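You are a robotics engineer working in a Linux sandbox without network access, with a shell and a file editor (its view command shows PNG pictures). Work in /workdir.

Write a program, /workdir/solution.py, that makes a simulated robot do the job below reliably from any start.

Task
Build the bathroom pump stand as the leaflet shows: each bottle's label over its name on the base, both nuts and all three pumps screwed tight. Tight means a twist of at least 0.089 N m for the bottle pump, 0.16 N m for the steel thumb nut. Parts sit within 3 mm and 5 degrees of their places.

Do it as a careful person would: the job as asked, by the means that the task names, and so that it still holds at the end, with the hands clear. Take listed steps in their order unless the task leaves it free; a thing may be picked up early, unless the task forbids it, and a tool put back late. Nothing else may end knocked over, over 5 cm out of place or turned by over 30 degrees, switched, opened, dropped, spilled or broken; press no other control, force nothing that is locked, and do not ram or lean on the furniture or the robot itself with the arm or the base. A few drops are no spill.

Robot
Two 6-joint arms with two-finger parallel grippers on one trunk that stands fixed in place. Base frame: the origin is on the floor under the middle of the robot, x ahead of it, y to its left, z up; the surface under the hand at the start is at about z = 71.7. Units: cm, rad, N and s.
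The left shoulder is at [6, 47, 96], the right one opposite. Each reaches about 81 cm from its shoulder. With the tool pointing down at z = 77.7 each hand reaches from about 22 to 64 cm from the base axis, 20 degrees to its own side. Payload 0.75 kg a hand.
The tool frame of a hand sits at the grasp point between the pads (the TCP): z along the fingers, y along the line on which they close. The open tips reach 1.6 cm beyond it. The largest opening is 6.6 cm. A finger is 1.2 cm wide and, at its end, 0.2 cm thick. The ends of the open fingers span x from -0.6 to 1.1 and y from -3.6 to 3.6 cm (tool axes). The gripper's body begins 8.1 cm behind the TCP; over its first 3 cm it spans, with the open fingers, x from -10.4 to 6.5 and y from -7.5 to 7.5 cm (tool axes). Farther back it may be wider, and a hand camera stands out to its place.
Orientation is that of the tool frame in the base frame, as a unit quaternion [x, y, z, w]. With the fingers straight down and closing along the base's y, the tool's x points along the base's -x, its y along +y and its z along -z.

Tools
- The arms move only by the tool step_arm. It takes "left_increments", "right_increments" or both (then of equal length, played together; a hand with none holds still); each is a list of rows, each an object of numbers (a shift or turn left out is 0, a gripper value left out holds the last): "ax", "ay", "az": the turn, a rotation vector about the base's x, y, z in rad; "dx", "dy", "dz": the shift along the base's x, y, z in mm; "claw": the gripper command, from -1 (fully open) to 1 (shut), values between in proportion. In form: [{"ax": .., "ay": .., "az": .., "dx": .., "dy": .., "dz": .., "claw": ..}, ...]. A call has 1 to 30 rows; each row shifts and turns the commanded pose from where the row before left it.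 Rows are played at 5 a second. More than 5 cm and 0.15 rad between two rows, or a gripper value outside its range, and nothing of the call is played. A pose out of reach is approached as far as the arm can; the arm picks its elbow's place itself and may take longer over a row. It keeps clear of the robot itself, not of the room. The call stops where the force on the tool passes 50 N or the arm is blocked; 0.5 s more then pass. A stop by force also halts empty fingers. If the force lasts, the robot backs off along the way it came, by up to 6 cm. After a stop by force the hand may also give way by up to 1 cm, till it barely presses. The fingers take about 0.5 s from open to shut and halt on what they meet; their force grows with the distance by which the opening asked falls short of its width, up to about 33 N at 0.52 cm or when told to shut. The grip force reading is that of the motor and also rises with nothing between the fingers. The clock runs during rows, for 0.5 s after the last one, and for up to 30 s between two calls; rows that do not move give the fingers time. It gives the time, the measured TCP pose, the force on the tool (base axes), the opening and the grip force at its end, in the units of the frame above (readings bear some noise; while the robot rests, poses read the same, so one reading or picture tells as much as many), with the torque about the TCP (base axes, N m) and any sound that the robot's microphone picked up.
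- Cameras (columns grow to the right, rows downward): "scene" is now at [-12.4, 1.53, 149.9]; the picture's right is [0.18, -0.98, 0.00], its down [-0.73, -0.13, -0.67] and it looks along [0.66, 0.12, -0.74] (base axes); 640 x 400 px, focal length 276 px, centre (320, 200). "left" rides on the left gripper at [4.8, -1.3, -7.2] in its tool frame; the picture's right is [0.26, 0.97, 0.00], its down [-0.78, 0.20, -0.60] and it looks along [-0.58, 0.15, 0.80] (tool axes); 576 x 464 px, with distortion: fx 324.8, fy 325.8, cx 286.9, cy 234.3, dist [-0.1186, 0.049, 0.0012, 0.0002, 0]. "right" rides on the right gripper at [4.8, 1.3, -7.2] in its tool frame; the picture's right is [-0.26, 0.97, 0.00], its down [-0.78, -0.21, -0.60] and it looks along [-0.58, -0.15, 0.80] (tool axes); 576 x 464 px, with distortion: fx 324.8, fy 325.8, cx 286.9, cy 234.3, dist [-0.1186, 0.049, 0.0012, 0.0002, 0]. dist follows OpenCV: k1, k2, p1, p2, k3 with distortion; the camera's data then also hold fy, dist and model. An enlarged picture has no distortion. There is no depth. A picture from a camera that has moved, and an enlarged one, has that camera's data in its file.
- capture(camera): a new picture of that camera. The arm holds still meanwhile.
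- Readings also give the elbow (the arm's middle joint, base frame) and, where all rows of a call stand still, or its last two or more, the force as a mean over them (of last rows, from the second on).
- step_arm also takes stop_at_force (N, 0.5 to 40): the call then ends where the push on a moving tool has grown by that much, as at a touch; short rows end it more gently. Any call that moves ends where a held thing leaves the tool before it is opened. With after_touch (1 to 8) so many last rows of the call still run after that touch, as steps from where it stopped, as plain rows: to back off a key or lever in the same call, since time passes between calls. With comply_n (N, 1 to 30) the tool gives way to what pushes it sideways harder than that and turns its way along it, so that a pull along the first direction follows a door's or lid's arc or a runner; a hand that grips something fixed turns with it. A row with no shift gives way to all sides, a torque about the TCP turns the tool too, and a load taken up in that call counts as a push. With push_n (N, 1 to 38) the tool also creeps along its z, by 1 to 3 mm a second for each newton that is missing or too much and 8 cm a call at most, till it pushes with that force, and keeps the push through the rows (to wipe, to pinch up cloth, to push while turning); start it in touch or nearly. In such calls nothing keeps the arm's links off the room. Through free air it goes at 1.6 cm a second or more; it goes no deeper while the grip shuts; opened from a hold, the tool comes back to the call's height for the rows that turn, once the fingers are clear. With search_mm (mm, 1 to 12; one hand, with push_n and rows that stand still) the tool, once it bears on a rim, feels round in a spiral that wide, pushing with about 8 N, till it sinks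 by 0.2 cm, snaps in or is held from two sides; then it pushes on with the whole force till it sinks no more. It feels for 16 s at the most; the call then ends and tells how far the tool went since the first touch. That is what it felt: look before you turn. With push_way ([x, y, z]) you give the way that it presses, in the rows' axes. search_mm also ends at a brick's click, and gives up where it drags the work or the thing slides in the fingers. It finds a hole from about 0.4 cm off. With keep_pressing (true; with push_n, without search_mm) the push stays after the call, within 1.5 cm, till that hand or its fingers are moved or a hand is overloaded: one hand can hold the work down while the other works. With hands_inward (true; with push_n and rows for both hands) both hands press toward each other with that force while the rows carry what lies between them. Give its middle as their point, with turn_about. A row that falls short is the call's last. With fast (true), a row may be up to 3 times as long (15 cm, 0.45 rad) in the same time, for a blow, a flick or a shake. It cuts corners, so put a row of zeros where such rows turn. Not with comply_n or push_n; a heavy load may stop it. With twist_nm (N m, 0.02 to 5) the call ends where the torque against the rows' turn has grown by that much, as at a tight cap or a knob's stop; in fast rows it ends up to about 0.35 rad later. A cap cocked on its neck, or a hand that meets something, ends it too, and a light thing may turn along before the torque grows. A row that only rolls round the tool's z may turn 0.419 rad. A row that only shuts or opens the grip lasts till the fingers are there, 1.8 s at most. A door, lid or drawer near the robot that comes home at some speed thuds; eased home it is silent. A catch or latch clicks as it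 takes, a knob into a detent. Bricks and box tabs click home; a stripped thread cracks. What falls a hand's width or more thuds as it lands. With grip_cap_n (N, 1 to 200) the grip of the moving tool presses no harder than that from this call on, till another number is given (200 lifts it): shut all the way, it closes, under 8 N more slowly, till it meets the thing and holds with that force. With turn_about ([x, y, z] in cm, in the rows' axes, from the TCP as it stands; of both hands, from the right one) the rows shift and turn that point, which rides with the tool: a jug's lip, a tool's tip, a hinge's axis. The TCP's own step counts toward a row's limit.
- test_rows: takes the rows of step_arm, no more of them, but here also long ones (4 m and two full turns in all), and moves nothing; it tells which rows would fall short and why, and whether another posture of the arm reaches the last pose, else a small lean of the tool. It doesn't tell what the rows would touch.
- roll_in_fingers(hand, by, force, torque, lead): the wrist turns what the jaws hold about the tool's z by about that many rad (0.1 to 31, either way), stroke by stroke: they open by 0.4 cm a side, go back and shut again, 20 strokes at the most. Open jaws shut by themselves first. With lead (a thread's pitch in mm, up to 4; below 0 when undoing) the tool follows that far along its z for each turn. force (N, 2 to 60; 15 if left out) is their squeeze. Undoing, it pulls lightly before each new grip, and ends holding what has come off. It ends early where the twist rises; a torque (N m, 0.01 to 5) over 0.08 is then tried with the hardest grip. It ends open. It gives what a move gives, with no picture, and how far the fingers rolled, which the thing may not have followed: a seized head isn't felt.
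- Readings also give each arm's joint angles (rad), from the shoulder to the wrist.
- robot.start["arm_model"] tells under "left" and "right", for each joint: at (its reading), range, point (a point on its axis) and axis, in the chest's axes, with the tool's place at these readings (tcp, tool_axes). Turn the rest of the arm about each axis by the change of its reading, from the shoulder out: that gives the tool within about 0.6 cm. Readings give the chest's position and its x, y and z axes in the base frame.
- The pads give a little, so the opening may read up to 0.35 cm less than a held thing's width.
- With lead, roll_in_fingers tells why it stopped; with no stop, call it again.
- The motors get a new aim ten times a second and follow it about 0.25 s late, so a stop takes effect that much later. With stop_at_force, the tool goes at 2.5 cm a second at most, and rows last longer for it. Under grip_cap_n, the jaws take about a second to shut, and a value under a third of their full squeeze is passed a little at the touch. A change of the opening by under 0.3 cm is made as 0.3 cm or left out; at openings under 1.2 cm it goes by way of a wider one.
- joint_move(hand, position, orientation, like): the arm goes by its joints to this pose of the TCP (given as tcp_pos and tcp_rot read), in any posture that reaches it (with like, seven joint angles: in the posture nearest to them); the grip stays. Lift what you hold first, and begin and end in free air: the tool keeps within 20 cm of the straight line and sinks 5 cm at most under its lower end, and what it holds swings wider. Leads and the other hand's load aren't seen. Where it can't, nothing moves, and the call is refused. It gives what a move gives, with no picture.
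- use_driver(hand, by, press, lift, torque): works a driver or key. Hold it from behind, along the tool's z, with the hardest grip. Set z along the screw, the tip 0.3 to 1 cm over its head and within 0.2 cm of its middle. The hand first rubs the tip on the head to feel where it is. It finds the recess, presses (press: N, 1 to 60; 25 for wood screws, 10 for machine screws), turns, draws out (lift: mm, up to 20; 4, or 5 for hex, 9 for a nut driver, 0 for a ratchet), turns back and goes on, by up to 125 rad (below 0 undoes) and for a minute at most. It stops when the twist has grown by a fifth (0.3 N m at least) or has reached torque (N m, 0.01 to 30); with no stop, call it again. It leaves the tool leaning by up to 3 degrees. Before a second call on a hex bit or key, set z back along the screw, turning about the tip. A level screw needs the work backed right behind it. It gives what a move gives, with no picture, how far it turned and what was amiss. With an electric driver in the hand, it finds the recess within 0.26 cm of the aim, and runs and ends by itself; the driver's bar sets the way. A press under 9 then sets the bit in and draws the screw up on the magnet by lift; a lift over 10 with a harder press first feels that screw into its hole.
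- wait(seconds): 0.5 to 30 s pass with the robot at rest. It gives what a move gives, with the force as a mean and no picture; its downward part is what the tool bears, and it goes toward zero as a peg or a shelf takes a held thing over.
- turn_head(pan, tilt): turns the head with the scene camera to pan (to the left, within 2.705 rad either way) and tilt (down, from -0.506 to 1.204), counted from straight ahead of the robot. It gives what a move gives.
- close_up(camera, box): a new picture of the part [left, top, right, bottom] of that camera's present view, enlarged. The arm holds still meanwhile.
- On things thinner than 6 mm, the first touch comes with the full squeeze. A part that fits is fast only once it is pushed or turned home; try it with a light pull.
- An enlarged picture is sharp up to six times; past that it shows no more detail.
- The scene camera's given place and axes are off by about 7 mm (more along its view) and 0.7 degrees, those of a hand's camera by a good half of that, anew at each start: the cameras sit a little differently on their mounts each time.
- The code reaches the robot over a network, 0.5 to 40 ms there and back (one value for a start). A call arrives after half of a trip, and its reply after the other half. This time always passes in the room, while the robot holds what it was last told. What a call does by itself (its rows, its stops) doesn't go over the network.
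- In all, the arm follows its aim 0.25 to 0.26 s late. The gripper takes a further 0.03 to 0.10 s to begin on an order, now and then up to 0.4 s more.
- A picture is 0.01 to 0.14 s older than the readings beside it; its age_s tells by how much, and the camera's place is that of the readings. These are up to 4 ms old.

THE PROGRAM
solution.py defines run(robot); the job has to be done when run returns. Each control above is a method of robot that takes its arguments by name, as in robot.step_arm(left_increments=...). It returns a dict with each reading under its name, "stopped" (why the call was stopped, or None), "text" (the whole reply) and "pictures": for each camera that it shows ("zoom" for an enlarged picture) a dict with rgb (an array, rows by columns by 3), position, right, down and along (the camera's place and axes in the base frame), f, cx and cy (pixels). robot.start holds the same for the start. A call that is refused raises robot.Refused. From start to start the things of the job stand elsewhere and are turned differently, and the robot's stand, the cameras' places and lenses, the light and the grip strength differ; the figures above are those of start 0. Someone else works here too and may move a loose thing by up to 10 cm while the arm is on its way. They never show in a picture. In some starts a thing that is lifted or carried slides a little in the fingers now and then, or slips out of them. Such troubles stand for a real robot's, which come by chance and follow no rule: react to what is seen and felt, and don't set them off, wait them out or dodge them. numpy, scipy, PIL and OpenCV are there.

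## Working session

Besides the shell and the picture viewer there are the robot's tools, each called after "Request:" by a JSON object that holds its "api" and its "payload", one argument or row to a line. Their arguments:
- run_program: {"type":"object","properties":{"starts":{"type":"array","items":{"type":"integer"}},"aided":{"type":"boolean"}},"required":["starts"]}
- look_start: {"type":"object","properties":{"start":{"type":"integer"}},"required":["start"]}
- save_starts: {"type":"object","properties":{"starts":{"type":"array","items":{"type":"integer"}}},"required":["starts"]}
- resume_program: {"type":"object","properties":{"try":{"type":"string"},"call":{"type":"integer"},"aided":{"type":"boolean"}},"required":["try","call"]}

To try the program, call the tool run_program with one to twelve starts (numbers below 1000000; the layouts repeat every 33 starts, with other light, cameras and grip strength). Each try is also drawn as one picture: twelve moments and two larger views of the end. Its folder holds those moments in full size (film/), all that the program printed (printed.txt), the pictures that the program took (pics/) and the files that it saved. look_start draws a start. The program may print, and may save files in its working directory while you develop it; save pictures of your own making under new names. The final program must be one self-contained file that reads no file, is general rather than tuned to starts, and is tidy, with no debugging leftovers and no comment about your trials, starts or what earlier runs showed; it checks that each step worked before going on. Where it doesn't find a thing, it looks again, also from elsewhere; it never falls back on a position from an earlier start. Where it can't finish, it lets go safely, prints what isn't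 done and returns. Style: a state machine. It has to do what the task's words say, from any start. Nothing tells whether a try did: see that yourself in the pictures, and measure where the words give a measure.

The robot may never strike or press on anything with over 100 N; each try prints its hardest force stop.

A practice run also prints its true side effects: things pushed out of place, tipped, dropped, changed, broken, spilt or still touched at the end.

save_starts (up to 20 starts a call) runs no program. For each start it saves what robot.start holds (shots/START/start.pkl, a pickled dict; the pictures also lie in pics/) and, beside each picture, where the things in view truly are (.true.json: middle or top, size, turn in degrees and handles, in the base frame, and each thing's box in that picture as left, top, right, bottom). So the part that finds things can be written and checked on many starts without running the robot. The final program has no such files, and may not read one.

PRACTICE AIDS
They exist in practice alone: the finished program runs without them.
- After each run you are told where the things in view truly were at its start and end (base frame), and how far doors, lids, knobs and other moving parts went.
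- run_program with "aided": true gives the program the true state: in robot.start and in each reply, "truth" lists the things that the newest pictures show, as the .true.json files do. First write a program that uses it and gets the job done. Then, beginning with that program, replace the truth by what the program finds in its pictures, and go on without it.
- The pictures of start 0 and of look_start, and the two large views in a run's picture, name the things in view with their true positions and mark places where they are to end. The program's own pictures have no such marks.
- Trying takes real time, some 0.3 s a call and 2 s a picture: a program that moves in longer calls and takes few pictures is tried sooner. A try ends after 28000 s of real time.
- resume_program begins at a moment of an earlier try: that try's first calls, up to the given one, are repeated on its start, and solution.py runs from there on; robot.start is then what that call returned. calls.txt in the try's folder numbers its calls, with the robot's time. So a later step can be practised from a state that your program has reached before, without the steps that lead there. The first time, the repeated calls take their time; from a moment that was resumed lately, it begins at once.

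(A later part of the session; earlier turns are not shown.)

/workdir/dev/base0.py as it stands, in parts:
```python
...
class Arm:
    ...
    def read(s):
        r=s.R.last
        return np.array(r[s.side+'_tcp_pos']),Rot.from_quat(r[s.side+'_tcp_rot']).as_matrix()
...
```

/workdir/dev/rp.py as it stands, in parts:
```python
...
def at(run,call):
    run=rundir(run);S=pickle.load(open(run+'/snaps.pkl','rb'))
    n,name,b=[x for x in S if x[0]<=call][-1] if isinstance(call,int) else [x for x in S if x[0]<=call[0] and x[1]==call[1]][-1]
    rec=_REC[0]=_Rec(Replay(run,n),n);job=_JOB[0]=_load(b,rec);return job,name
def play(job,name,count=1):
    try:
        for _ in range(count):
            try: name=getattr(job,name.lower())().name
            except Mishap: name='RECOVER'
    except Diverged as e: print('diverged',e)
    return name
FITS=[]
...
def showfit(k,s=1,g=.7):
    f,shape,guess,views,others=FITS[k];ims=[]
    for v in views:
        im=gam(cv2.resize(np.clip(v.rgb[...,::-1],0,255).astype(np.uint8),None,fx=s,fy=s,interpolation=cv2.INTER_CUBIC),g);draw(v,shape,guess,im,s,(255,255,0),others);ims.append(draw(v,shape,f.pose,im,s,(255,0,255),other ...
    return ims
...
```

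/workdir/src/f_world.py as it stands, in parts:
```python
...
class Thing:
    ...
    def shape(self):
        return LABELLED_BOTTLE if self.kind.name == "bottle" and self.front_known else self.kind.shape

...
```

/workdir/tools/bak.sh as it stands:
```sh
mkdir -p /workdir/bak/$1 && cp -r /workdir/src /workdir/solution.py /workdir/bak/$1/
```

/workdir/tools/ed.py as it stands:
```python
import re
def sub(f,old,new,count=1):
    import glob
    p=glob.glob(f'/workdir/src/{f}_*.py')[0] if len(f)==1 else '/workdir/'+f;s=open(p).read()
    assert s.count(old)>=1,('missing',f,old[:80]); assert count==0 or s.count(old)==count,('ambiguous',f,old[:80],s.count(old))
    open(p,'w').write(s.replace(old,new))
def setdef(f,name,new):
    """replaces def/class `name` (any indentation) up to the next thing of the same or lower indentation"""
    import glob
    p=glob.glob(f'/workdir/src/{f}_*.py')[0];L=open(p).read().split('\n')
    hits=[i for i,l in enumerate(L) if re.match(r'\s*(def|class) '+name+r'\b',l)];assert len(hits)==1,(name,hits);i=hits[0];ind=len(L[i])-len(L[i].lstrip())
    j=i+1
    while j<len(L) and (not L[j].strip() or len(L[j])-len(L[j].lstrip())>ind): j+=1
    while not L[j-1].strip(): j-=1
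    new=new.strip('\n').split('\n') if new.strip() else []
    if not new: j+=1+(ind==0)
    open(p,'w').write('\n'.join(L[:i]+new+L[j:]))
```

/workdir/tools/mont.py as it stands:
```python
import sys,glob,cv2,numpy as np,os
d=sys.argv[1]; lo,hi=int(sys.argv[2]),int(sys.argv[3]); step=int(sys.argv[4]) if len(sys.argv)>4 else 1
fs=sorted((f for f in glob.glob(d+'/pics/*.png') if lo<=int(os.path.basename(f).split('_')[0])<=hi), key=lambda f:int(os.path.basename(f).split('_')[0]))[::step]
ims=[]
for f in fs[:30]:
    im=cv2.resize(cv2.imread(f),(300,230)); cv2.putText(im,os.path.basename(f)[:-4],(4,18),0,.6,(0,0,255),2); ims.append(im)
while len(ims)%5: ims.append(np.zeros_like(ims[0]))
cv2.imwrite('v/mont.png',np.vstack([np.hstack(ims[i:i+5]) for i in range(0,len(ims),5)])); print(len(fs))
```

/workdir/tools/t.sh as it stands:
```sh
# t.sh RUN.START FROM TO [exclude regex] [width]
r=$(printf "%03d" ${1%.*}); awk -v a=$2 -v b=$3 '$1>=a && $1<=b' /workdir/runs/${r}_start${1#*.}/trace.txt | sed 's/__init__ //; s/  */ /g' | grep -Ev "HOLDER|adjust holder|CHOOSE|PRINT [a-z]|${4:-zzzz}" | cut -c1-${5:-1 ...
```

```bash
cd /workdir && sh tools/t.sh 81.774 50 80 "_fit_base" 200 | head -70; sed -n 1,330p src/h_eyes.py; sed -n 1,75p src/f_world.py
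```

```text
 52 67 fit<fitted> q0.83 n322 d[0.00 0.01 -0.00|0.0 -0.0 0.0] 
 52 67 find leaflet? holder? base(26,19) body? conditioner? shampoo? plate? nut0? nut1? pump0? pump1? pump2? 
 52 67 find leaflet(63,33) holder(50,-13) base(26,19) body(36,64) conditioner(45,51) shampoo(36,35) plate(44,30) nut0(59,12) nut1(47,11) pump0(44,-27) pump1? pump2? cpu19
 52 67 EXAMINE body
 56 94 fit<_locate> BOTTLE q0.91 n230 d[-0.03 -0.58 -0.01|-0.4 0.1 -0.6] 
 56 94 fit<_read_label> LABELLED_BOTTLE q0.92 n266 d[-0.00 0.00 -0.00|-0.0 0.0 -0.8] 
 56 94 fit<_read_label> LABELLED_BOTTLE q0.91 n266 d[-0.00 -0.00 -0.00|-0.1 0.0 3.7] 
 56 94 fit<_read_label> LABELLED_BOTTLE q0.92 n266 d[-0.00 0.00 0.00|-0.0 0.0 -5.4] 
 56 94 find leaflet(63,33) holder(50,-13) base(26,19) body(35,64) conditioner(45,51) shampoo(36,35) plate(44,30) nut0(59,12) nut1(47,11) pump0(44,-27) pump1? pump2? cpu3
 56 94 find leaflet(63,33) holder(50,-13) base(26,19) body(35,64) conditioner(45,51) shampoo(36,35) plate(44,30) nut0(59,12) nut1(47,11) pump0(44,-27) pump1? pump2? cpu3
 56 94 examine body (35.49,63.69,71.23 y-174.1 t0.2) ERR[ 0.89 -0.49 0.03] y-173 t0 w0.66 frontTrue cpu6
 56 94 EXAMINE shampoo
 60 104 fit<_locate> BOTTLE q0.42 n131 d[0.21 -0.20 -0.29|-4.8 -3.2 0.8] 
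 60 104 examine shampoo None w0.00 frontFalse 
 60 104 !! EXAMINE shampoo Mishap("the bottle isn't where it was thought") @ examine
 60 104 RECOVER shampoo
 61 109 REVIEW shampoo
 67 109 fit<fitted> q0.83 n322 d[0.00 -0.00 -0.00|0.0 -0.0 -0.0] 
 67 109 find leaflet(63,33) holder(50,-13) base(26,19) body(35,64) conditioner(45,51) shampoo? plate(44,30) nut0(59,12) nut1(47,11) pump0(44,-27) pump1? pump2? 
 67 109 find leaflet(63,33) holder(50,-13) base(26,19) body(35,64) conditioner(45,51) shampoo(54,-60) plate(44,30) nut0(59,12) nut1(47,11) pump0(44,-27) pump1? pump2? cpu7
 67 109 EXAMINE conditioner
 71 123 fit<_locate> BOTTLE q0.99 n232 d[-0.13 -0.43 -0.07|-0.4 0.4 0.4] 
 71 123 fit<_read_label> LABELLED_BOTTLE q0.99 n232 d[-0.00 -0.01 0.00|-0.0 0.0 0.1] 
 71 123 fit<_read_label> LABELLED_BOTTLE q0.99 n232 d[-0.00 -0.01 0.00|-0.0 0.0 4.6] 
 71 123 fit<_read_label> LABELLED_BOTTLE q0.99 n232 d[-0.00 -0.01 0.00|-0.1 0.0 -4.4] 
 71 123 find leaflet(63,33) holder(50,-13) base(26,19) body(35,64) conditioner(45,50) shampoo(54,-60) plate(44,30) nut0(59,12) nut1(47,11) pump0(44,-27) pump1? pump2? cpu3
 71 123 find leaflet(63,33) holder(50,-13) base(26,19) body(35,64) conditioner(45,50) shampoo(54,-60) plate(44,30) nut0(59,12) nut1(47,11) pump0(44,-27) pump1? pump2? 
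 71 123 examine conditioner (44.69,50.36,71.21 y30.3 t0.4) ERR[ 0.81 -0.6 0.01] y31 t0 w0.22 frontTrue cpu6
 71 123 EXAMINE plate
 75 134 fit<_locate> PLATE q0.16 n412 d[0.09 -0.07 0.32|0.0 0.0 -0.4] 
 75 134 fit<_locate> PLATE q0.66 n412 d[-0.00 0.00 0.00|-0.0 0.1 0.0] 
 75 134 fit<_locate> PLATE q0.66 n412 d[0.01 0.00 0.01|0.1 -0.0 -0.1] 
 75 134 find leaflet(63,33) holder(50,-13) base(26,19) body(35,64) conditioner(45,50) shampoo(54,-60) plate(43,30) nut0(59,12) nut1(47,11) pump0(44,-27) pump1? pump2? cpu4
 75 134 find leaflet(63,33) holder(50,-13) base(26,19) body(35,64) conditioner(45,50) shampoo(54,-60) plate(43,30) nut0(59,12) nut1(47,11) pump0(44,-27) pump1? pump2? cpu4
 75 134 examine plate (43.40,29.70,72.96 y108.4 t0.3) ERR[ 0.6 -0.5 0.21] y-71 t0 w0.00 frontTrue cpu10
 75 134 EXAMINE nut1
 79 149 fit<_locate> NUT q0.94 n133 d[-0.14 0.02 -0.11|-0.0 0.0 -0.0] 
 79 149 fit<_locate> NUT q0.55 n159 d[-0.01 -0.00 0.40|0.0 0.0 -0.0] 
 79 149 find leaflet(63,33) holder(50,-13) base(26,19) body(35,64) conditioner(45,50) shampoo(54,-60) plate(43,30) nut0(59,12) nut1(47,11) pump0(44,-27) pump1? pump2? 
 79 149 find leaflet(63,33) holder(50,-13) base(26,19) body(35,64) conditioner(45,50) shampoo(54,-60) plate(43,30) nut0(59,12) nut1(47,11) pump0(44,-27) pump1? pump2? 
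 79 149 examine nut1 (47.26,10.82,71.23 y-0.0 t0.0) ERR[ 0.46 -0.48 0.03] y114 t0 w0.00 frontTrue cpu5
 79 149 EXAMINE nut0


# ---------------------------------------------------------------------------------------------
# Going along the ways
# ---------------------------------------------------------------------------------------------

class Driver:
    """Moves the arms along planned ways, one at a time while the other is parked."""

    PADS, LEEWAY = shift(PAD_X / 2, 0, 1), np.array([0.04, 0.04, 0.11, 0.025, 0.025, 0.025])

    def __init__(self, rig, planner):
        self.rig, self.planner = rig, planner

    @staticmethod
    def pass_through(arm, tool, offsets):
        """Goes straight from one shift of this tool pose to the next."""
        corners, path = [arm.tool] + [pose(offset) @ tool for offset in offsets], []
        for a, b in zip(corners, corners[1:]):
            path += path[-1:] + arm.line(a, b, np.clip(norm(b[:3, 3] - a[:3, 3]) / 4, 0.6, 1.8))
        arm.follow(path)

    def withdraw(self, arm):
        """Draws the hand out to free air; where no way is known, lifts it with the joints that have play."""
        way = self.planner.escape(arm)
        if way:
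            self.pass_through(arm, arm.tool, way)
        else:
            slope = arm.jacobian(arm.q) * np.c_[[1, 1, 1, 15, 15, 15]]
            stiffness = np.diag(np.where(arm.slack(arm.q)[:6] < 0.1, 1e4, 10))
            arm.follow(arm.sweep(arm.q, arm.q + 4 * np.linalg.solve(slope.T @ slope + stiffness, slope[2]), 1.0))

    def get_clear(self, arm):
        obstacles = self.planner.world.solids(arm.load and arm.load.thing)
        if self.planner.room(arm, arm.q, arm.opening, obstacles, load=arm.load) < 0.6 * FREE:
            self.withdraw(arm)

    def park(self, arm):
        if np.abs(arm.q - PARK).max() > 0.2:
            self._travel(arm, PARK)

    def travel(self, arm, q):
        for other in self.rig.arms:
            if other is not arm:
                self.park(other)
        self._travel(arm, q)

    def _travel(self, arm, q):
        self.get_clear(arm)
        postures = q is not None and any_of(self.planner.travel(arm, q, margin) for margin in (4.0, 1.8, 1.2))
        if not postures:
            raise Mishap("the arm finds no free way")
        arm.glide(postures)

    def reach(self, arm, tool, way):
        """Leads the open hand in along its way, to this tool pose."""
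        near = unit(way[0]) * min(2.5, norm(way[0]))
        if norm(way[0]) > 3.5:
            self.pass_through(arm, tool, [near])
        arm.steer(self.PADS, pose(near) @ tool @ self.PADS, self.LEEWAY * (1, 1, 3, 1, 1, 1), 0.18, 3)
        arm.follow(arm.line(arm.tool, pose(0.04 * near) @ tool, 0.7), free=False)
        short = norm(arm.tool[:3, 3] - tool[:3, 3])
        arm.take_stock()
        if short > 0.6:
            arm.follow(arm.line(arm.tool, nudged(arm.tool, 0.6 / short * difference(tool, arm.tool)), 0.3), free=False)
            if norm(arm.tool[:3, 3] - tool[:3, 3]) > short - 0.2:
                raise Mishap("the fingers have met something")
        misses = (arm.steer(self.PADS, tool @ self.PADS, k * self.LEEWAY, k * 0.1, 4) for k in (1, 1.6))
        if all(norm(miss[:3]) > 0.27 for miss in misses):
            raise Mishap("the fingers don't get to their place")


# ---------------------------------------------------------------------------------------------
# Looking for things and at them
# ---------------------------------------------------------------------------------------------

def warmth(colours):
    """How much more red than blue these colours are."""
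    colours = np.asarray(colours)
    return np.median((colours[:, 0] - colours[:, 2]) / (colours[:, 0] + colours[:, 2] + 10))


def lettering(view, face, others):
    """How strongly a bottle's face shows lines of print, or None if the view doesn't show it well."""
    x, z = np.meshgrid(np.linspace(-1.55, 1.55, 40), np.linspace(8.0, 3.6, 56))
    points = put(face, np.stack([x, np.full_like(x, -BOTTLE_HALF), z], -1))
    facing = unit(points[28, 20] - view.eye) @ face[:3, 1]
    if facing < 0.3 or not view.shows(points[::5, ::13].reshape(-1, 3), others).all():
        return None
    light = cv2.blur(np.log(view.sample(view.project(points)).sum(2) + 30), (7, 1))
    return np.sqrt(np.mean(cv2.morphologyEx(light, cv2.MORPH_BLACKHAT, np.ones((11, 1))) ** 2))


def pump_likeness(where, view, others):
    """A pump's collar and head are dark, and its tube isn't."""
    def darkness(places, least):
        points = np.array([put(where, (0, 0, z)) + aside * across for z, aside in places])
        seen = view.look_up(points + unit(view.eye - points), others, view.dark)
        return np.sum(seen) / max(len(seen), least)

    across = unit(np.cross(where[:3, 2], view.eye - where[:3, 3]))
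    collar = list(itertools.product((0.35, 0.8, 1.25), (-1.15, -0.6, 0, 0.6, 1.15)))
    head, tube = list(itertools.product((3.65, 4.0), (-0.65, 0, 0.65))), [(z, 0) for z in (-1.5, -2, -4, -6, -8)]
    return 0.5 * min(0, darkness(collar + head, 14) - 0.7) - 0.3 * darkness(tube, 1)


def nut_likeness(where, view, others):
    """The upper end of a nut that stands is plain, with a darker hole."""
    if abs(where[2, 2]) < 0.9:
        return 0.04
    z, radii = (NUT_TOP, (0.6, 0.9)) if where[2, 2] > 0 else (0, (0.5, 0.6))
    end, hole = (np.log(np.reshape(view.look_up(put(where, points), others), (-1, 3)).sum(1) + 30) for points in
                 (np.vstack([disc_corners(0, 0, z, radius) for radius in radii]), disc_corners(0, 0, z, 0.1, 4)))
    if len(end) < 4:
        return -0.25
    depth = np.median(end) - hole.mean() if len(hole) else 0.3
    return 0.3 * np.mean(np.abs(end - np.median(end)) < 0.12) + 0.25 * np.clip(depth, 0, 0.8) - 0.34


def fallen_nuts(shape, rests, charts, count):
    """Candidates for a nut that has fallen over, sought finely wherever something is like a nut."""
    zones = [(where[:2, 3] - 2.5, where[:2, 3] + 2.5)
             for score, where in candidates(shape, [EYE], charts, count) if score > 0.7]
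    return [found for zone in zones
            for found in candidates(shape, rests, [FineChart(c.view, zone, c.table, c.solids) for c in charts], 2)]


def merit(kind, fit, views, others):
    """A fit's quality, with what the shades of a small part add to it or take from it."""
    likeness = {"pump": pump_likeness, "nut": nut_likeness}.get(kind.name)
    return fit.quality + (max(likeness(fit.pose, view, others) for view in views) if likeness else 0)


def spout_evidence(where, view, others):
    """How much a view speaks for, or against, the straight edges of a pump's spout at this pose."""
    axis = put(where, spaced((0, -1.2, SPOUT_Z), (0, -2.7, SPOUT_Z), 0.1))
    across = np.cross(where[:3, 1], unit(view.eye - axis[0]))
    tip = put(where, (0, 0.35 - SPOUT_END, SPOUT_Z)) + np.outer(np.linspace(-0.2, 0.2, 5), unit(across))
    total, others = 0, others + [PUMP_BODY.solid.at(where)]
    for line, outward, weight in ((axis, unit(across), 1), (axis, -unit(across), 1), (tip, -where[:3, 1], 0.5)):
        shown = view.shows(line + 0.4 * outward, others)
        if shown.sum() > 2:
            points = line[shown, None] + np.outer(np.arange(0.2, 0.57, 0.04), outward)
            strip = np.log(view.sample(view.project(points)) + 20)
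            rise = strip[:, 2:] - strip[:, :-2]
            sharpness = norm(rise.mean(0), axis=1).max() / (norm(rise.std(0), axis=1).mean() + 0.03)
            total += weight * shown.mean() * norm(across) * (sharpness - 1.5) / (sharpness + 0.75)
    return total


def spout_turn(where, views, others, trust=0.0):
    """The pump's pose turned about its axis to where the views show the spout; trust speaks for no turn."""
    return where @ turn_z(max(np.arange(-52, 53) * 0.06, key=lambda angle: trust * np.exp(-30 * angle ** 2)
                              + sum(spout_evidence(where @ turn_z(angle), view, others) for view in views)))


def table_edges(view, inside, height, others):
    """The table's edges that a view shows round these points, each as its outward direction and its offset.

    They are long straight steps in tint, square to each other; the floor may well have the table's colour.
    """
    xs, ys = (np.arange(low - 6, high + 6, 0.5) for low, high in zip(*ZONE))
    places = np.dstack(np.meshgrid(xs, ys, height, indexing="ij"))
    shown = view.shows(places.reshape(-1, 3), others).reshape(len(xs), -1)
    shown = cv2.erode(shown.astype(np.uint8), np.ones((7, 7))) > 0
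    colours = cv2.GaussianBlur(view.sample(view.project(places)), (0, 0), 0.8) + 1
    steps = np.stack(np.gradient(colours / colours.sum(2, keepdims=True), axis=(0, 1)), 3)[shown]
    places, steps = places[shown, :2], steps / (norm(steps, axis=(1, 2), keepdims=True) + 0.001)

    def edge(angle):
        outward = np.array([np.cos(angle), np.sin(angle)])
        least = (inside[:, :2] @ outward).max()
        lines = np.round(2 * (places @ outward - least)).clip(0).astype(int)
        strengths = norm([np.bincount(lines, step) for step in (steps @ outward).T], axis=0) / (np.bincount(lines) + 30)
        return strengths.max(), outward, least + np.argmax(strengths >= max(0.33, 0.7 * strengths.max())) / 2

    frames = ([edge(angle + k * PI / 2) for k in range(4)] for angle in np.arange(0, PI / 2, 0.01))
    best = max(frames, key=lambda frame: sum(strength ** 2 for strength, *_ in frame))
    return [(outward, offset) for strength, outward, offset in best if strength > 0.33]


class Eyes:
    """Takes pictures, and keeps the world up to date with what they show."""

    def __init__(self, rig, world, driver):
        self.rig, self.world, self.driver, self.planner = rig, world, driver, driver.planner
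        self.lenses = rig.robot.start["pictures"]
        self.scene_reading, self.scene_error = camera_pose(self.lenses["scene"]), EYE
        self.overview, self.maps, self.refuted, self.stand_seen, self.drift = None, 0, [], None, None

    def turn_head(self, tilt):
        self.rig.call("turn_head", pan=0.0, tilt=tilt)
        self.scene_reading = camera_pose(self.rig.call("capture", camera="scene")["pictures"]["scene"])

    def _enlarge(self, name, middle, share):
        size = np.array(self.lenses[name]["rgb"].shape[1::-1])
        low = np.clip(middle - share * size / 2, 0, (1 - share) * size)
        box = np.r_[low, np.minimum(low + share * size, size)].tolist()
        return self.rig.call("close_up", camera=name, box=box)["pictures"]["zoom"]

    def _picture(self, name, camera, points, margin):
        """A picture that shows these points as large as is of use."""
        whole = View(self.lenses[name], camera)
        pixels, scale = np.clip(whole.project(points), 0, whole.size), whole.f / norm(points.mean(0) - whole.eye)
        share = ((np.ptp(pixels, axis=0) + 2 * margin * scale) / whole.size).max()
        return self._enlarge(name, (pixels.min(0) + pixels.max(0)) / 2, min(1.0, max(share, scale / 45, 1 / 6)))

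    def _arms(self):
        """The arms' solids, which hide things from the scene camera."""
        return [solid for arm in self.rig.arms for solid in
                arm.parts(arm.q, arm.opening) + [FOREARM_SOLID.at(arm.frames(arm.q)[0] @ turn_y(0.2))]]

    def hand(self, arm, points, margin=2.5):
        camera = arm.camera(arm.q)
        return View(self._picture(arm.side, camera, points, margin), camera, arm.parts(arm.q, arm.opening)[:1])

    def scene(self, points, margin=2.5):
        camera = self.scene_reading @ self.scene_error
        return View(self._picture("scene", camera, points, margin), camera, self._arms())

    def survey(self):
        """One fine picture of the whole table, put together from enlarged parts."""
        whole = View(self.lenses["scene"], self.scene_reading @ self.scene_error)
        pixels = whole.project(box_corners((*ZONE[0], self.world.table), (*ZONE[1], self.world.table + 14)))
        low, high = np.clip([pixels.min(0), pixels.max(0)], 0, whole.size)
        share = whole.f / 900
        tile = share * whole.size
        columns, rows = (spaced([a + t / 2], [b - t / 2], 0.85 * t)[:, 0] for a, b, t in zip(low, high, tile))
        parts = [self._enlarge("scene", np.array([x, y]), share) for y in rows for x in columns]
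        self.overview = View(stitch(parts), whole.camera, self._arms())
        return self.overview

    def look_at(self, points, distance, others, wish, arms=None, margin=2.5, room=3.0):
        """Brings a hand's camera to where it sees these points; gives its view, or None."""
        for arm in arms or sorted(self.rig.arms, key=lambda a: norm(a.shoulder - points.mean(0))):
            q = self.planner.viewpoint(arm, points, distance, others, wish, room)
            if q is not None:
                self.driver.travel(arm, q)
                return self.hand(arm, points, margin)
        return None

    def _search(self, thing, rests, views, zone, count=8, demand=1.0):
        """Fits the thing wherever the views suggest it; gives the credible poses, the best first."""
        kind, world = thing.kind, self.world
        shape, members = world.stand() if thing is world.base else (kind.sketch, [thing])
        others = world.solids(*members, *(world.mounted if thing is world.base else []))
        rivals = [t for t in world.things if t.solid and t not in members and t.slot is None
                  and {t.kind.name, kind.name} != {"nut", "pump"}]
        twins, found = [t for t in rivals if t.kind is kind and thing in world.pumps], []
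        blocks = [t.solid for t in rivals] + ([world.rest] if world.rest and thing in world.nuts else [])
        charts = [Chart(view, zone, world.table, others) for view in views]
        fits = [(score, Fit(shape, where, views, kind.spread(where), 0.5, others))
                for pattern in ([shape] if thing is world.base else kind.patterns)
                for score, where in (fallen_nuts if rests is NUT_FALLEN else candidates)(pattern, rests, charts, count)]
        for rank, (score, fit) in enumerate(sorted(fits, key=lambda pair: -pair[0] - pair[1].quality)):
            if (rank < 4 or thing in world.nuts) and fit.quality > 0.2:
                fit = refitted(fit, shape, views, kind.spread(fit.pose), others)
            shown = fit.count / max(1, sum(len(shape.outline(fit.pose, view.camera)[0]) for view in views))
            solid, worth = shape.solid.at(fit.pose), merit(kind, fit, views, others)
            if (worth > demand * kind.quality + 0.2 * max(0, 0.7 - shown) and shown > 0.3
                    and not any(solid.clashes(block) for block in blocks)
                    and not any(solid.hides(t.solid.cores, views[0].eye).mean() > 0.45 for t in twins)
                    and self._is_new(thing, fit.pose, self.refuted)):
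                found.append((score + worth, fit.pose))
        return [where for _, where in sorted(found, key=lambda pair: -pair[0])]

    def _is_new(self, thing, where, refuted=()):
        """Tells whether a pose is neither that of a like thing nor one that has been refuted, twice if it is large."""
        def count(places):
            return sum(kind is thing.kind and norm((where - other)[:3, 2:]) < 1.5 for kind, other in places)

        world = self.world
        taken = [(t.kind, t.pose) for t in world.parts if t.solid and t is not thing]
        if world.plate.solid:
            taken += [(KINDS["nut"], world.plate.pose @ shift(x, 0, -0.9)) for x in world.pockets]
        return not count(taken) and count(refuted) < (1 if thing in world.nuts + world.pumps else 2)

    def refute(self, thing):
        """Loses a thing, and for a while doesn't take anything in that place for it."""
        self.refuted.append((thing.kind, thing.pose))
        thing.lose()

    def _adopt(self, thing, where):
        """Takes a newly found pose. Nothing sinks into what bears it, and no end changes places with its like."""
        world = self.world
        if thing.last_pose is not None and thing in (world.base, world.holder):
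            where = max((where, where @ turn_z(PI)), key=lambda m: np.sum(m[:3, :3] * thing.last_pose[:3, :3]))
        if thing in world.nuts + world.pumps:
            where = shift(z=max(world.table - 0.1 - thing.kind.sketch.solid.at(where).low[2], 0)) @ where
        if thing is world.plate and abs(where[2, 3] - world.table - REST_HEIGHT) < 0.6:
            where = shift(z=max(world.table + REST_HEIGHT - 0.1 - where[2, 3], 0)) @ where
            if not (thing.moves and world.rest):
                world.rest = REST.solid.at(where @ shift(z=-REST_HEIGHT))
        if thing is world.base:
            where = self.stand_seen = levelled(where)
            world.move(thing, where)
        thing.set_pose(where)

    def find(self, view, things, zone=ZONE):
        """Searches a view for those of these things that are lost; at last a weak likeness does for large ones."""
        small = [t for t in self.world.pumps + self.world.nuts if t in things]
        large = [t for t in things if t not in small]
        fallen = [t for t in things if t.moves or np.mean(t.unexplored) < 0.7]
        for group, demand, sought in ((0, 1, large), (1, 1, large), (0, 0.8, large), (0, 1, small), (1, 1, small),
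                                      (2, 1, fallen)):
            failed, lost = set(), [t for t in sought if t.pose is None and group < len(t.kind.rests)]
            while any(t.kind not in failed for t in lost):
                thing = next(t for t in lost if t.kind not in failed)
                found = self._search(thing, thing.kind.rests[group], [view], zone, demand=demand)
                lost.remove(thing)
                if found:
                    self._adopt(thing, found[0])
                    failed.clear()
                else:
                    failed.add(thing.kind)
                    lost.append(thing)

    def _find_on_stand(self):
        """Looks in the free slots for each lost part that has been handled."""
        world = self.world
        lost = [t for t in world.parts if t.pose is None and t.moves]
        views = lost and [self.scene(FINISHED_STAND.at(world.base.pose).points, 1.5)]
        for thing in lost:
            for slot in {round(slot[0, 3]): slot for slot in world.slots(thing)[0][::-1]}.values():
                seen = self._fit_mounted(thing, world.base.pose @ slot, views)
                if seen is None and thing.twisted > 2 * PI:
                    seen = world.base.pose @ slot
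                if seen is not None and self._is_new(thing, seen, self.refuted):
                    thing.set_pose(seen)
                    break


# ---------------------------------------------------------------------------------------------
# What is known about the things on the table
# ---------------------------------------------------------------------------------------------

ZONE = ((19, -64), (82, 70))
# How far from the table's edge a thing is put down at least, and from where on it can't roll off.
LEAST_BRINK, SAFE_BRINK = 3.0, 9.0
SEAT, NUT_SEAT, NUT_TRAVEL, PUMP_SEAT, PUMP_TRAVEL = 0.8, POST_TOP + PLATE_THICKNESS, 0.62, 12.85, 0.8
FINISHED_STAND = Solid.around([box_corners((-12.8, -3.35, 0), (12.8, 3.35, POCKET_FLOOR)),
                               box_corners((-12.8, -2.6, 0), (12.8, 2.6, 14)),
                               box_corners((-7.8, -3, 14), (7.8, 1.5, PUMP_SEAT + PUMP_TOP))], 1.0)
UPRIGHT, LOOSE = (0.6, 0.6, 0.2, 0.01, 0.01, 0.1), (0.6, 0.6, 0.6, 0.15, 0.15, 0.15)


def pump_lying(height, lean=0.0):
    return shift(z=height) @ turn_y(PI / 2 + lean) @ shift(z=-0.8) @ turn_z(PI)


def nut_on_rim(lean=0.0):
    return shift(z=NUT_RADIUS + 0.4 * lean) @ turn_y(PI / 2 + lean) @ shift(z=-0.9)


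def is_perched(slot):
    """Tells whether a pump at this pose on the base hangs on the rim of its bottle's neck."""
    return slot[2, 2] > 0.95 and slot[2, 3] + 3 * norm(slot[:2, 2]) > PUMP_SEAT + PUMP_TRAVEL + 0.6


class Kind:
    """A sort of thing: how it looks and how it may rest on the table.

    rests holds groups of resting poses, the likeliest first, in which its patterns are sought. A fit
    counts from the given quality on, and the thing is looked at from the given distance.
    """

    def __init__(self, name, shape, quality, distance, *rests, sketch=None, patterns=None):
        self.name, self.shape, self.sketch, self.patterns = name, shape, sketch or shape, patterns or [shape]
        self.quality, self.distance, self.rests = quality, distance, rests

    def spread(self, where):
        """How far a pose found by the search may be off."""
        tilted = self.name != "holder" and abs(where[2, 2]) < 0.998
        return LOOSE if self.name == "pump" or tilted else UPRIGHT


EYE, NUT_FLIPPED = np.eye(4), shift(z=NUT_TOP) @ turn_x(PI)
NUT_FALLEN = [NUT_FLIPPED] + turned(nut_on_rim(), 2 * PI, 0.22) + turned(shift(z=0.56) @ turn_y(0.84), 2 * PI, 0.3)
KINDS = {kind.name: kind for kind in (
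    Kind("leaflet", LEAFLET, 0.68, 45, turned(turn_z(-2.7), 2.3, 0.025)),
    Kind("holder", HOLDER, 0.62, 40,
         turned(EYE, PI, 0.06) + turned(shift(z=11.25) @ turn_y(PI / 2) @ shift(z=-5.35), 2 * PI, 0.1),
         turned(shift(z=4.47) @ turn_x(1.76), 2 * PI, 0.06) + turned(shift(z=10.7) @ turn_x(PI), PI, 0.06)),
    Kind("base", BASE, 0.6, 36, turned(EYE, PI, 0.045)),
    Kind("plate", PLATE, 0.7, 34, turned(shift(z=REST_HEIGHT), PI, 0.045), turned(EYE, PI, 0.045),
         [rest for tilt in (turn_y(0.07), turn_x(0.35)) for rest in turned(shift(z=0.85) @ tilt, 2 * PI, 0.05)]),
    Kind("bottle", BOTTLE, 0.62, 28, turned(EYE, PI / 2, 0.17),
         [rest for height, lean in ((2.3, 0), (3.8, 0.3), (3.8, -0.2))
          for rest in turned(shift(z=height) @ turn_y(PI / 2 + lean) @ shift(z=-6), 2 * PI, 0.09)],
         patterns=[bottle_shape(creases=True)]),
    Kind("nut", NUT, 0.74, 21, [EYE], [shift(z=0.6)], NUT_FALLEN),
    Kind("pump", PUMP, 0.58, 27, [rest for height in (1.42, 2.05) for rest in turned(pump_lying(height), 2 * PI, 0.05)],
         [rest for height, lean in ((2.8, 0), (1.5, 0.15), (1.9, -0.15), (2.9, 0.17), (2.6, -0.2))
          for rest in turned(pump_lying(height, lean), 2 * PI, 0.06)],
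         sketch=pump_shape(sketch=True), patterns=[pump_shape(sketch=True, tube_tone=tone) for tone in (1, -1)]))}

# How a part may sit, from its slot, if it has got stuck on its way in.
ASKEW = {"bottle": [shift(z=rise) @ turn @ turn_x(lean) @ turn.T for turn in turned(EYE, 2 * PI, PI / 8)
                    for rise, lean in ((0.1, 0.06), (0.2, 0.11), (1.5, 0.1), (1.3, 0.2))] + [shift(z=1.6)],
         "plate": [shift(z=rise) @ turn_y(lean) for rise, lean in ((1.7, 0), (2.2, 0), (0.9, 0.075), (0.9, -0.075))]}


class Thing:
    """A thing on the table. Its pose is None while it is lost; slot is its pose on the base."""
```

```bash
cd /workdir && python3 tools/mont.py runs/081_start774 50 64
```

```text
9
```

View /workdir/v/mont.png

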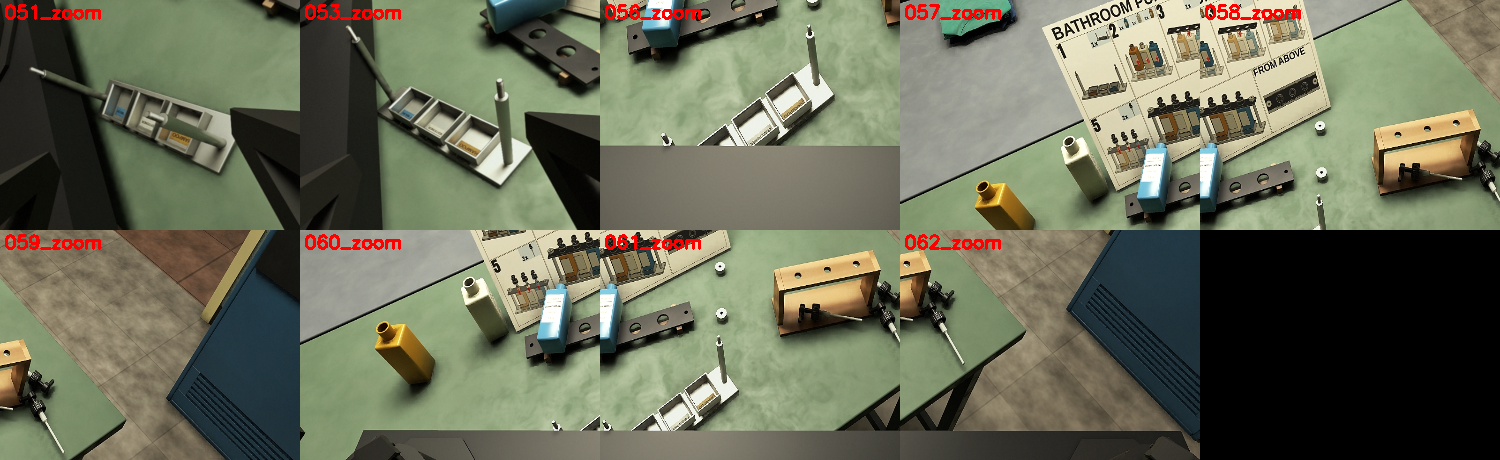

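```bash
cd /workdir && sed -n 330,520p src/h_eyes.py; grep -n "REST_HEIGHT\b.*=\|PLATE_THICKNESS.*=\|BOTTLE_HALF.*=" src/b_parts.py | head
```

```text
                    break

    def review(self):
        """Looks over the table: drops what is no longer there, finds what is lost, notes where it is bare."""
        world, view = self.world, self.survey()
        if world.base.solid and not self._track_stand(view):
            world.base.lose()
        self.find(view, [world.base])
        held = [arm.load.thing for arm in self.rig.arms if arm.load]
        for thing in [t for t in [world.holder, world.leaflet] + world.loose if t.solid and t not in held]:
            shape = thing.kind.sketch
            fit = Fit(shape, thing.pose, [view], (0.4, 0.4, 0.1, 0.02, 0.02, 0.03), 0.7, world.solids(thing))
            if fit.count > 0.5 * len(shape.outline(thing.pose, view.camera)[0]):
                if fit.quality < 0.6 * thing.kind.quality or norm(difference(fit.pose, thing.pose)) > 1.0:
                    thing.lose()
        if world.base.solid:
            self._find_on_stand()
        self.find(view, world.things)
        seen = view.shows(world.grid + UP * (world.table + 1), world.solids())
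        world.unseen = np.where(world.shrunk(seen).ravel(), 0.05, 1.0)
        if world.base.solid:
            self._map_table(view)

    def _map_table(self, view):
        """Notes for each place on the grid whether it is bare, and how far it lies inside the table's edges."""
        world, points = self.world, self.world.grid + UP * self.world.table
        shown = view.shows(points, world.solids())
        tints = view.look_up(points[shown]) + 1
        tints /= tints.sum(1, keepdims=True)
        near = norm(points[shown] - world.base.pose[:3, 3], axis=1).argsort()[:250]
        world.bare[shown] |= norm(tints - np.median(tints[near], 0), axis=1) < 0.025
        self.maps += 1
        if self.maps <= 3:
            large = np.array([t.pose[:3, 3] for t in world.things if t.solid and t not in world.nuts + world.pumps])
            for outward, offset in table_edges(view, large, world.table, world.solids()):
                world.brinks = np.minimum(world.brinks, offset - points[:, :2] @ outward)

    def explore(self, thing):
        """Looks with a hand's camera where a lost thing is most likely to be hidden."""
        world = self.world
        points, solids = world.grid + UP * (world.table + 1), world.solids()
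        outside = np.min([solid.distance(points) for solid in solids], 0) > 0.3
        in_reach = np.min([norm(points - arm.shoulder, axis=1) for arm in self.rig.arms], 0) < 76
        weight = world.unseen * thing.unexplored * outside * in_reach
        anchor = world.holder.last_pose if thing.last_pose is None and thing in world.pumps else thing.last_pose
        if anchor is not None:
            weight *= 0.1 + np.exp(-norm(points - anchor[:3, 3], axis=1) / 12)
        heaps = cv2.GaussianBlur(weight.reshape(world.grid_shape), (0, 0), 2.5).ravel()
        middle = points[(heaps * weight ** 0.2).argmax()]
        apart = norm(points - middle, axis=1)
        wanted = (apart < 9) & (weight > 0.3 * weight[apart < 9].max())
        thing.unexplored = thing.unexplored * np.where(wanted, 0.4, 1)
        view = self.look_at(points[wanted], 33, solids, lambda toward, _: 2 * (1 - toward[..., 2]), margin=12)
        if view:
            self.find(view, world.things, (middle[:2] - 20, middle[:2] + 20))
            for lost in [t for t in world.things if t.pose is None]:
                lost.unexplored = lost.unexplored * np.where(view.shows(points, solids, 40) & (apart < 16), 0.15, 1)

    def _locate(self, thing, views):
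        """Finds the exact pose of a thing that is near where it was thought; tells whether it is there."""
        kind, others, on_stand = thing.kind, self.world.solids(thing), self.world.on_stand(thing.pose)
        seen = self._fit_mounted(thing, thing.pose, views) if on_stand else None
        if seen is not None:
            thing.set_pose(seen)
            return True
        fits = [Fit(kind.sketch, thing.pose, views, LOOSE if on_stand else kind.spread(thing.pose), 0.8, others)]
        if kind.name == "nut":
            fits.append(Fit(NUT, fits[0].pose @ NUT_FLIPPED, views, kind.spread(thing.pose), 0.8, others))
        for rests in kind.rests:
            if max(min(fit.quality, merit(kind, fit, views, others)) for fit in fits) > max(kind.quality + 0.12, 0.75):
                break
            found = self._search(thing, rests, views[:2], (thing.pose[:2, 3] - 6, thing.pose[:2, 3] + 6), 4, 0.85)
            found.sort(key=lambda where: norm(where[:3, 3] - thing.pose[:3, 3]) // 2.5)
            fits += [Fit(kind.sketch, where, views, kind.spread(where), 0.3, others) for where in found[:1]]
        fit = max(fits, key=lambda f: merit(kind, f, views, others))
        singly = (merit(kind, Fit(kind.sketch, fit.pose, [view], UPRIGHT, 0.4, others), [view], others)
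                  for view in views)
        there = merit(kind, fit, views, others) > 0.85 * kind.quality or min(singly) > kind.quality
        if not there or not self._is_new(thing, fit.pose):
            return False
        if kind.name == "pump":
            fit = Fit(PUMP, spout_turn(fit.pose, views, others), views, LOOSE, 0.2, others)
        self._adopt(thing, fit.pose)
        return True

    def _read_label(self, bottle, views):
        """Turns the bottle's pose to its label; gives the faces that are still in question."""
        faces, others = [bottle.pose @ turn for turn in turned(EYE, 2 * PI, PI / 2)], self.world.solids(bottle)
        band = np.vstack([put(face, [(x, -BOTTLE_HALF, z) for x in (-1.2, 0, 1.2) for z in (9.3, 10.2)])
                          for face in faces])
        colours = [colour for view in views for colour in view.look_up(band, self.world.solids())]
        bottle.warmth = warmth(colours) if colours else bottle.warmth
        readings = [[mark for mark in (lettering(view, face, others) for view in views) if mark is not None]
                    for face in faces]
        marks = np.array([np.mean(reading) if reading else np.nan for reading in readings])
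        open_faces = [face for face, mark in zip(faces, marks) if not mark < 0.025]
        if np.nan_to_num(marks).max() > 0.045 or not np.isnan(marks).any():
            open_faces = [faces[np.nanargmax(marks)]]
        bottle.set_pose(open_faces[0])
        bottle.front_known = len(open_faces) == 1
        if bottle.front_known:
            fits = [Fit(bottle.shape, bottle.pose @ turn_z(yaw), views, bottle.kind.spread(bottle.pose), 0.3, others)
                    for yaw in (0, -0.08, 0.08)]
            bottle.set_pose(max(fits, key=lambda fit: fit.quality).pose)
        return [] if bottle.front_known else open_faces

    def examine(self, thing):
        """Looks at a thing closely from two or more sides, and loses it if it isn't there."""
        world, views = self.world, []
        faces = [thing.pose @ turn for turn in turned(EYE, 2 * PI, PI / 2)] if thing in world.bottles else []

        def wish(toward, _):
            cost = 1.5 * np.abs(toward[..., 2] - 0.85)
            for earlier in views:
                apart = norm(toward - unit(earlier.eye - thing.solid.points.mean(0)), axis=-1)
                cost = cost + 7 * np.clip(1 - apart / 0.7, 0, 1)
            return cost - sum(1.5 * (toward @ face[:3, 1] < -0.4) for face in faces)

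        while len(views) < (5 if faces else 2):
            points = thing.solid.points[::len(thing.solid.points) // 40]
            view = self.look_at(points, thing.kind.distance, world.solids(thing), wish)
            views += [view] if view else []
            if (len(views) > 1 or not view) and not self._locate(thing, views or [self.scene(points)]):
                self.refute(thing)
                return
            if len(views) > 1 and thing in world.bottles:
                faces = self._read_label(thing, views)
            if not view:
                break
        thing.examined, thing.unexplored = True, 1.0
        if world.holder.solid and thing is not world.holder:
            self.adjust(world.holder, views, (0.4, 0.4, 0.2, 0.003, 0.003, 0.02), 60)
        for view in views[:2]:
            self.find(view, world.nuts + world.pumps, (thing.solid.low[:2] - 6, thing.solid.high[:2] + 6))

    def adjust(self, thing, views, spread, least=15):
        """Corrects a thing's pose a little; tells False if it should show in these views and doesn't."""
        others = self.world.solids(thing)
        fit = Fit(thing.shape, thing.pose, views, spread, 0.5, others)
        if thing in self.world.nuts:
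            sight, sink = fit.pose[:3, 3] - views[0].eye, self.world.table - NUT.solid.at(fit.pose).low[2]
            on_table = Fit(NUT, pose(sink / sight[2] * sight) @ fit.pose, views, spread, 0.5, others)
            fit = on_table if on_table.quality > fit.quality + 0.1 and on_table.count > 0.8 * fit.count else fit
        if fit.count >= least and fit.quality > 0.8 * thing.kind.quality:
            self._adopt(thing, fit.pose)
            return True
        return fit.count < least

    def _track_stand(self, view):
        """Follows the stand in a view of the scene camera; tells False if it should show and doesn't."""
        shape, members = self.world.stand()
        others, last = self.world.solids(*members), shift(z=self.world.table - self.stand_seen[2, 3]) @ self.stand_seen

        def fitted(guess):
            return Fit(shape, guess, [view], (1, 1, 0.003, 1e-4, 1e-4, 0.08), 0.6, others)

        fit = fitted(last)
        if fit.count < 90:
            return True
        if fit.quality < 0.66:
            guesses = [last @ shift(x, y) for x, y in ((0.7, 0), (-0.7, 0), (0, 0.7), (0, -0.7))]
            if fit.quality < 0.5:
                chart = Chart(view, (last[:2, 3] - 7, last[:2, 3] + 7), self.world.table)
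                rests = turned(pose(axes=last[:3, :3]) @ turn_z(-0.42), 0.87, 0.03)
                guesses += [where for _, where in candidates(shape, rests, [chart], 4)]
            fit = max([fit] + [fitted(guess) for guess in guesses], key=lambda f: f.quality + 0.03 * (f is fit))
        if fit.quality > 0.38:
            self._adopt(self.world.base, fit.pose)
        return fit.quality > 0.38

    def stand_stays(self, since):
        """Tells whether the scene camera still sees the stand at a pose in which it saw it before."""
        found = self._track_stand(self.scene(FINISHED_STAND.at(self.world.base.pose).points, 0.5))
        return found and norm(difference(self.stand_seen, since) * (1, 1, 1, 0, 0, POST_X)) < 0.35

    def see_stand(self, arm, spot):
        """Finds where the stand is for this arm, above all at this spot; gives both cameras' views."""
        world, load = self.world, arm.load and arm.load.thing
        if load:
            world.move(load, arm.tool @ inv(arm.load.grasp.tool))
        if not (self.drift and self.drift.holds_for(arm)):
            self.drift = Drift(arm)
        points = FINISHED_STAND.at(world.base.pose).points
        far = self.scene(np.vstack([points, load.solid.points]) if load else points, 0.5)
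        near = self.hand(arm, points, 20)
        if not self._track_stand(far):
            raise Mishap("the stand isn't where it was")
        seen, (shape, members) = self.stand_seen, world.stand()
        fit = Fit(shape, nudged(seen, self.drift.nudge), [near], (0.15, 0.15, 0.05, 0.002, 0.002, 0.006), 0.45,
                  world.solids(*members), spot)
        if fit.count > 15 and fit.quality > 0.5:
9:BOTTLE_HALF, BOTTLE_SHOULDER, BOTTLE_TOP, NECK_RADIUS = 2.3, 11.2, 13.4, 1.16
10:PLATE_THICKNESS, REST_HEIGHT = 0.5, 1.58
```

```bash
cd /workdir && cat > /tmp/a.py <<'E'
exec(open('/workdir/dev/rp.py').read())
job,name=at('81.774',(56,'EXAMINE'))
t=job.thing;print(name,t.name,np.round(t.pose,2),job.world.table)
name=play(job,name,1)
ims=showfit(0,1)
cv2.imwrite('/workdir/v/a.png',np.hstack([cv2.resize(i,(640,int(640*i.shape[0]/i.shape[1])))[:400] for i in ims]))
print(len(FITS))
E
python3 /tmp/a.py 2>&1 | tail -20
```

```text
EXAMINE shampoo bottle [[-0.28 -0.18  0.94 36.04]
 [-0.08  0.98  0.17 34.78]
 [-0.96 -0.03 -0.29 76.99]
 [ 0.    0.    0.    1.  ]] 71.32625046178767
  56      0 EXAMINE shampoo
  60    104  examine shampoo None  w0.00 frontFalse 
  60    104 !! EXAMINE shampoo Mishap("the bottle isn't where it was thought") @ examine
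67
```

View /workdir/v/a.png

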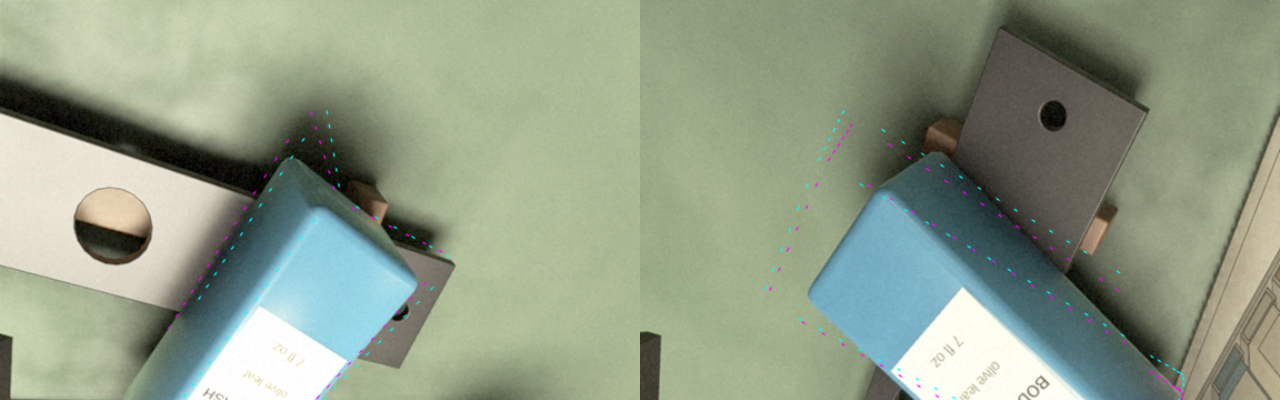

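```bash
cd /workdir && sh tools/bak.sh z3 >/dev/null; python3 - <<'E'
exec(open('/workdir/tools/ed.py').read())
sub('f','[rest for height, lean in ((2.3, 0), (3.8, 0.3), (3.8, -0.2))','[rest for height, lean in ((2.3, 0), (3.8, 0.3), (3.8, -0.2), (4.4, 0))')
E
head -20 dev/lib.py; cat tools/build.py
```

```text
import glob,pickle,sys,os,time,json
for _f in sorted(glob.glob('/workdir/src/*.py')): exec(compile(open(_f).read(),_f,'exec'))
np.set_printoptions(precision=3,suppress=True,linewidth=220)
def draw(v,shape,M,im=None,s=1,col=(255,0,255),others=()):
    if im is None: im=cv2.resize(v.rgb[...,::-1].astype(np.uint8),None,fx=s,fy=s,interpolation=cv2.INTER_CUBIC)
    P,u,n,t=v.outline(shape,M,others)
    for a,b in zip(u,n):
        t=np.array([b[1],-b[0]])*1.5
        cv2.line(im,tuple(np.round(((a-t+.5)*s-.5)*16).astype(int)),tuple(np.round(((a+t+.5)*s-.5)*16).astype(int)),col,1,cv2.LINE_AA,4)
    return im
def dots(v,P,im=None,s=1,col=(255,0,255)):
    if im is None: im=cv2.resize(v.rgb[...,::-1].astype(np.uint8),None,fx=s,fy=s,interpolation=cv2.INTER_CUBIC)
    for a in v.project(P):
        if abs(a).max()<5000: cv2.circle(im,tuple(np.round(((a+.5)*s-.5)*16).astype(int)),12,col,-1,cv2.LINE_AA,4)
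    return im
def tile(ims,cols):
    h=max(i.shape[0] for i in ims);w=max(i.shape[1] for i in ims);rows=(len(ims)+cols-1)//cols
    O=np.zeros((h*rows,w*cols,3),np.uint8)
    for k,i in enumerate(ims): O[k//cols*h:k//cols*h+i.shape[0],k%cols*w:k%cols*w+i.shape[1]]=i
    return O
# usage: build.py [extra files...] [name=pickle ...] [-upto X]
import sys,glob,base64,zlib
src=sorted(glob.glob('/workdir/src/*.py'));args=sys.argv[1:]
if '-upto' in args:
    i=args.index('-upto');src=[f for f in src if f.split('/')[-1][0]<=args[i+1]];del args[i:i+2]
out=''.join(open(f).read() for f in src)
for a in args:
    if '=' in a:
        n,f=a.split('=');out+=f'\n{n}={base64.b64encode(zlib.compress(open(f,"rb").read()))!r}\n'
    else: out+=open(a).read()
open('/workdir/solution.py','w').write(out);compile(out,'solution.py','exec');print(len(out.splitlines()),'lines')
```

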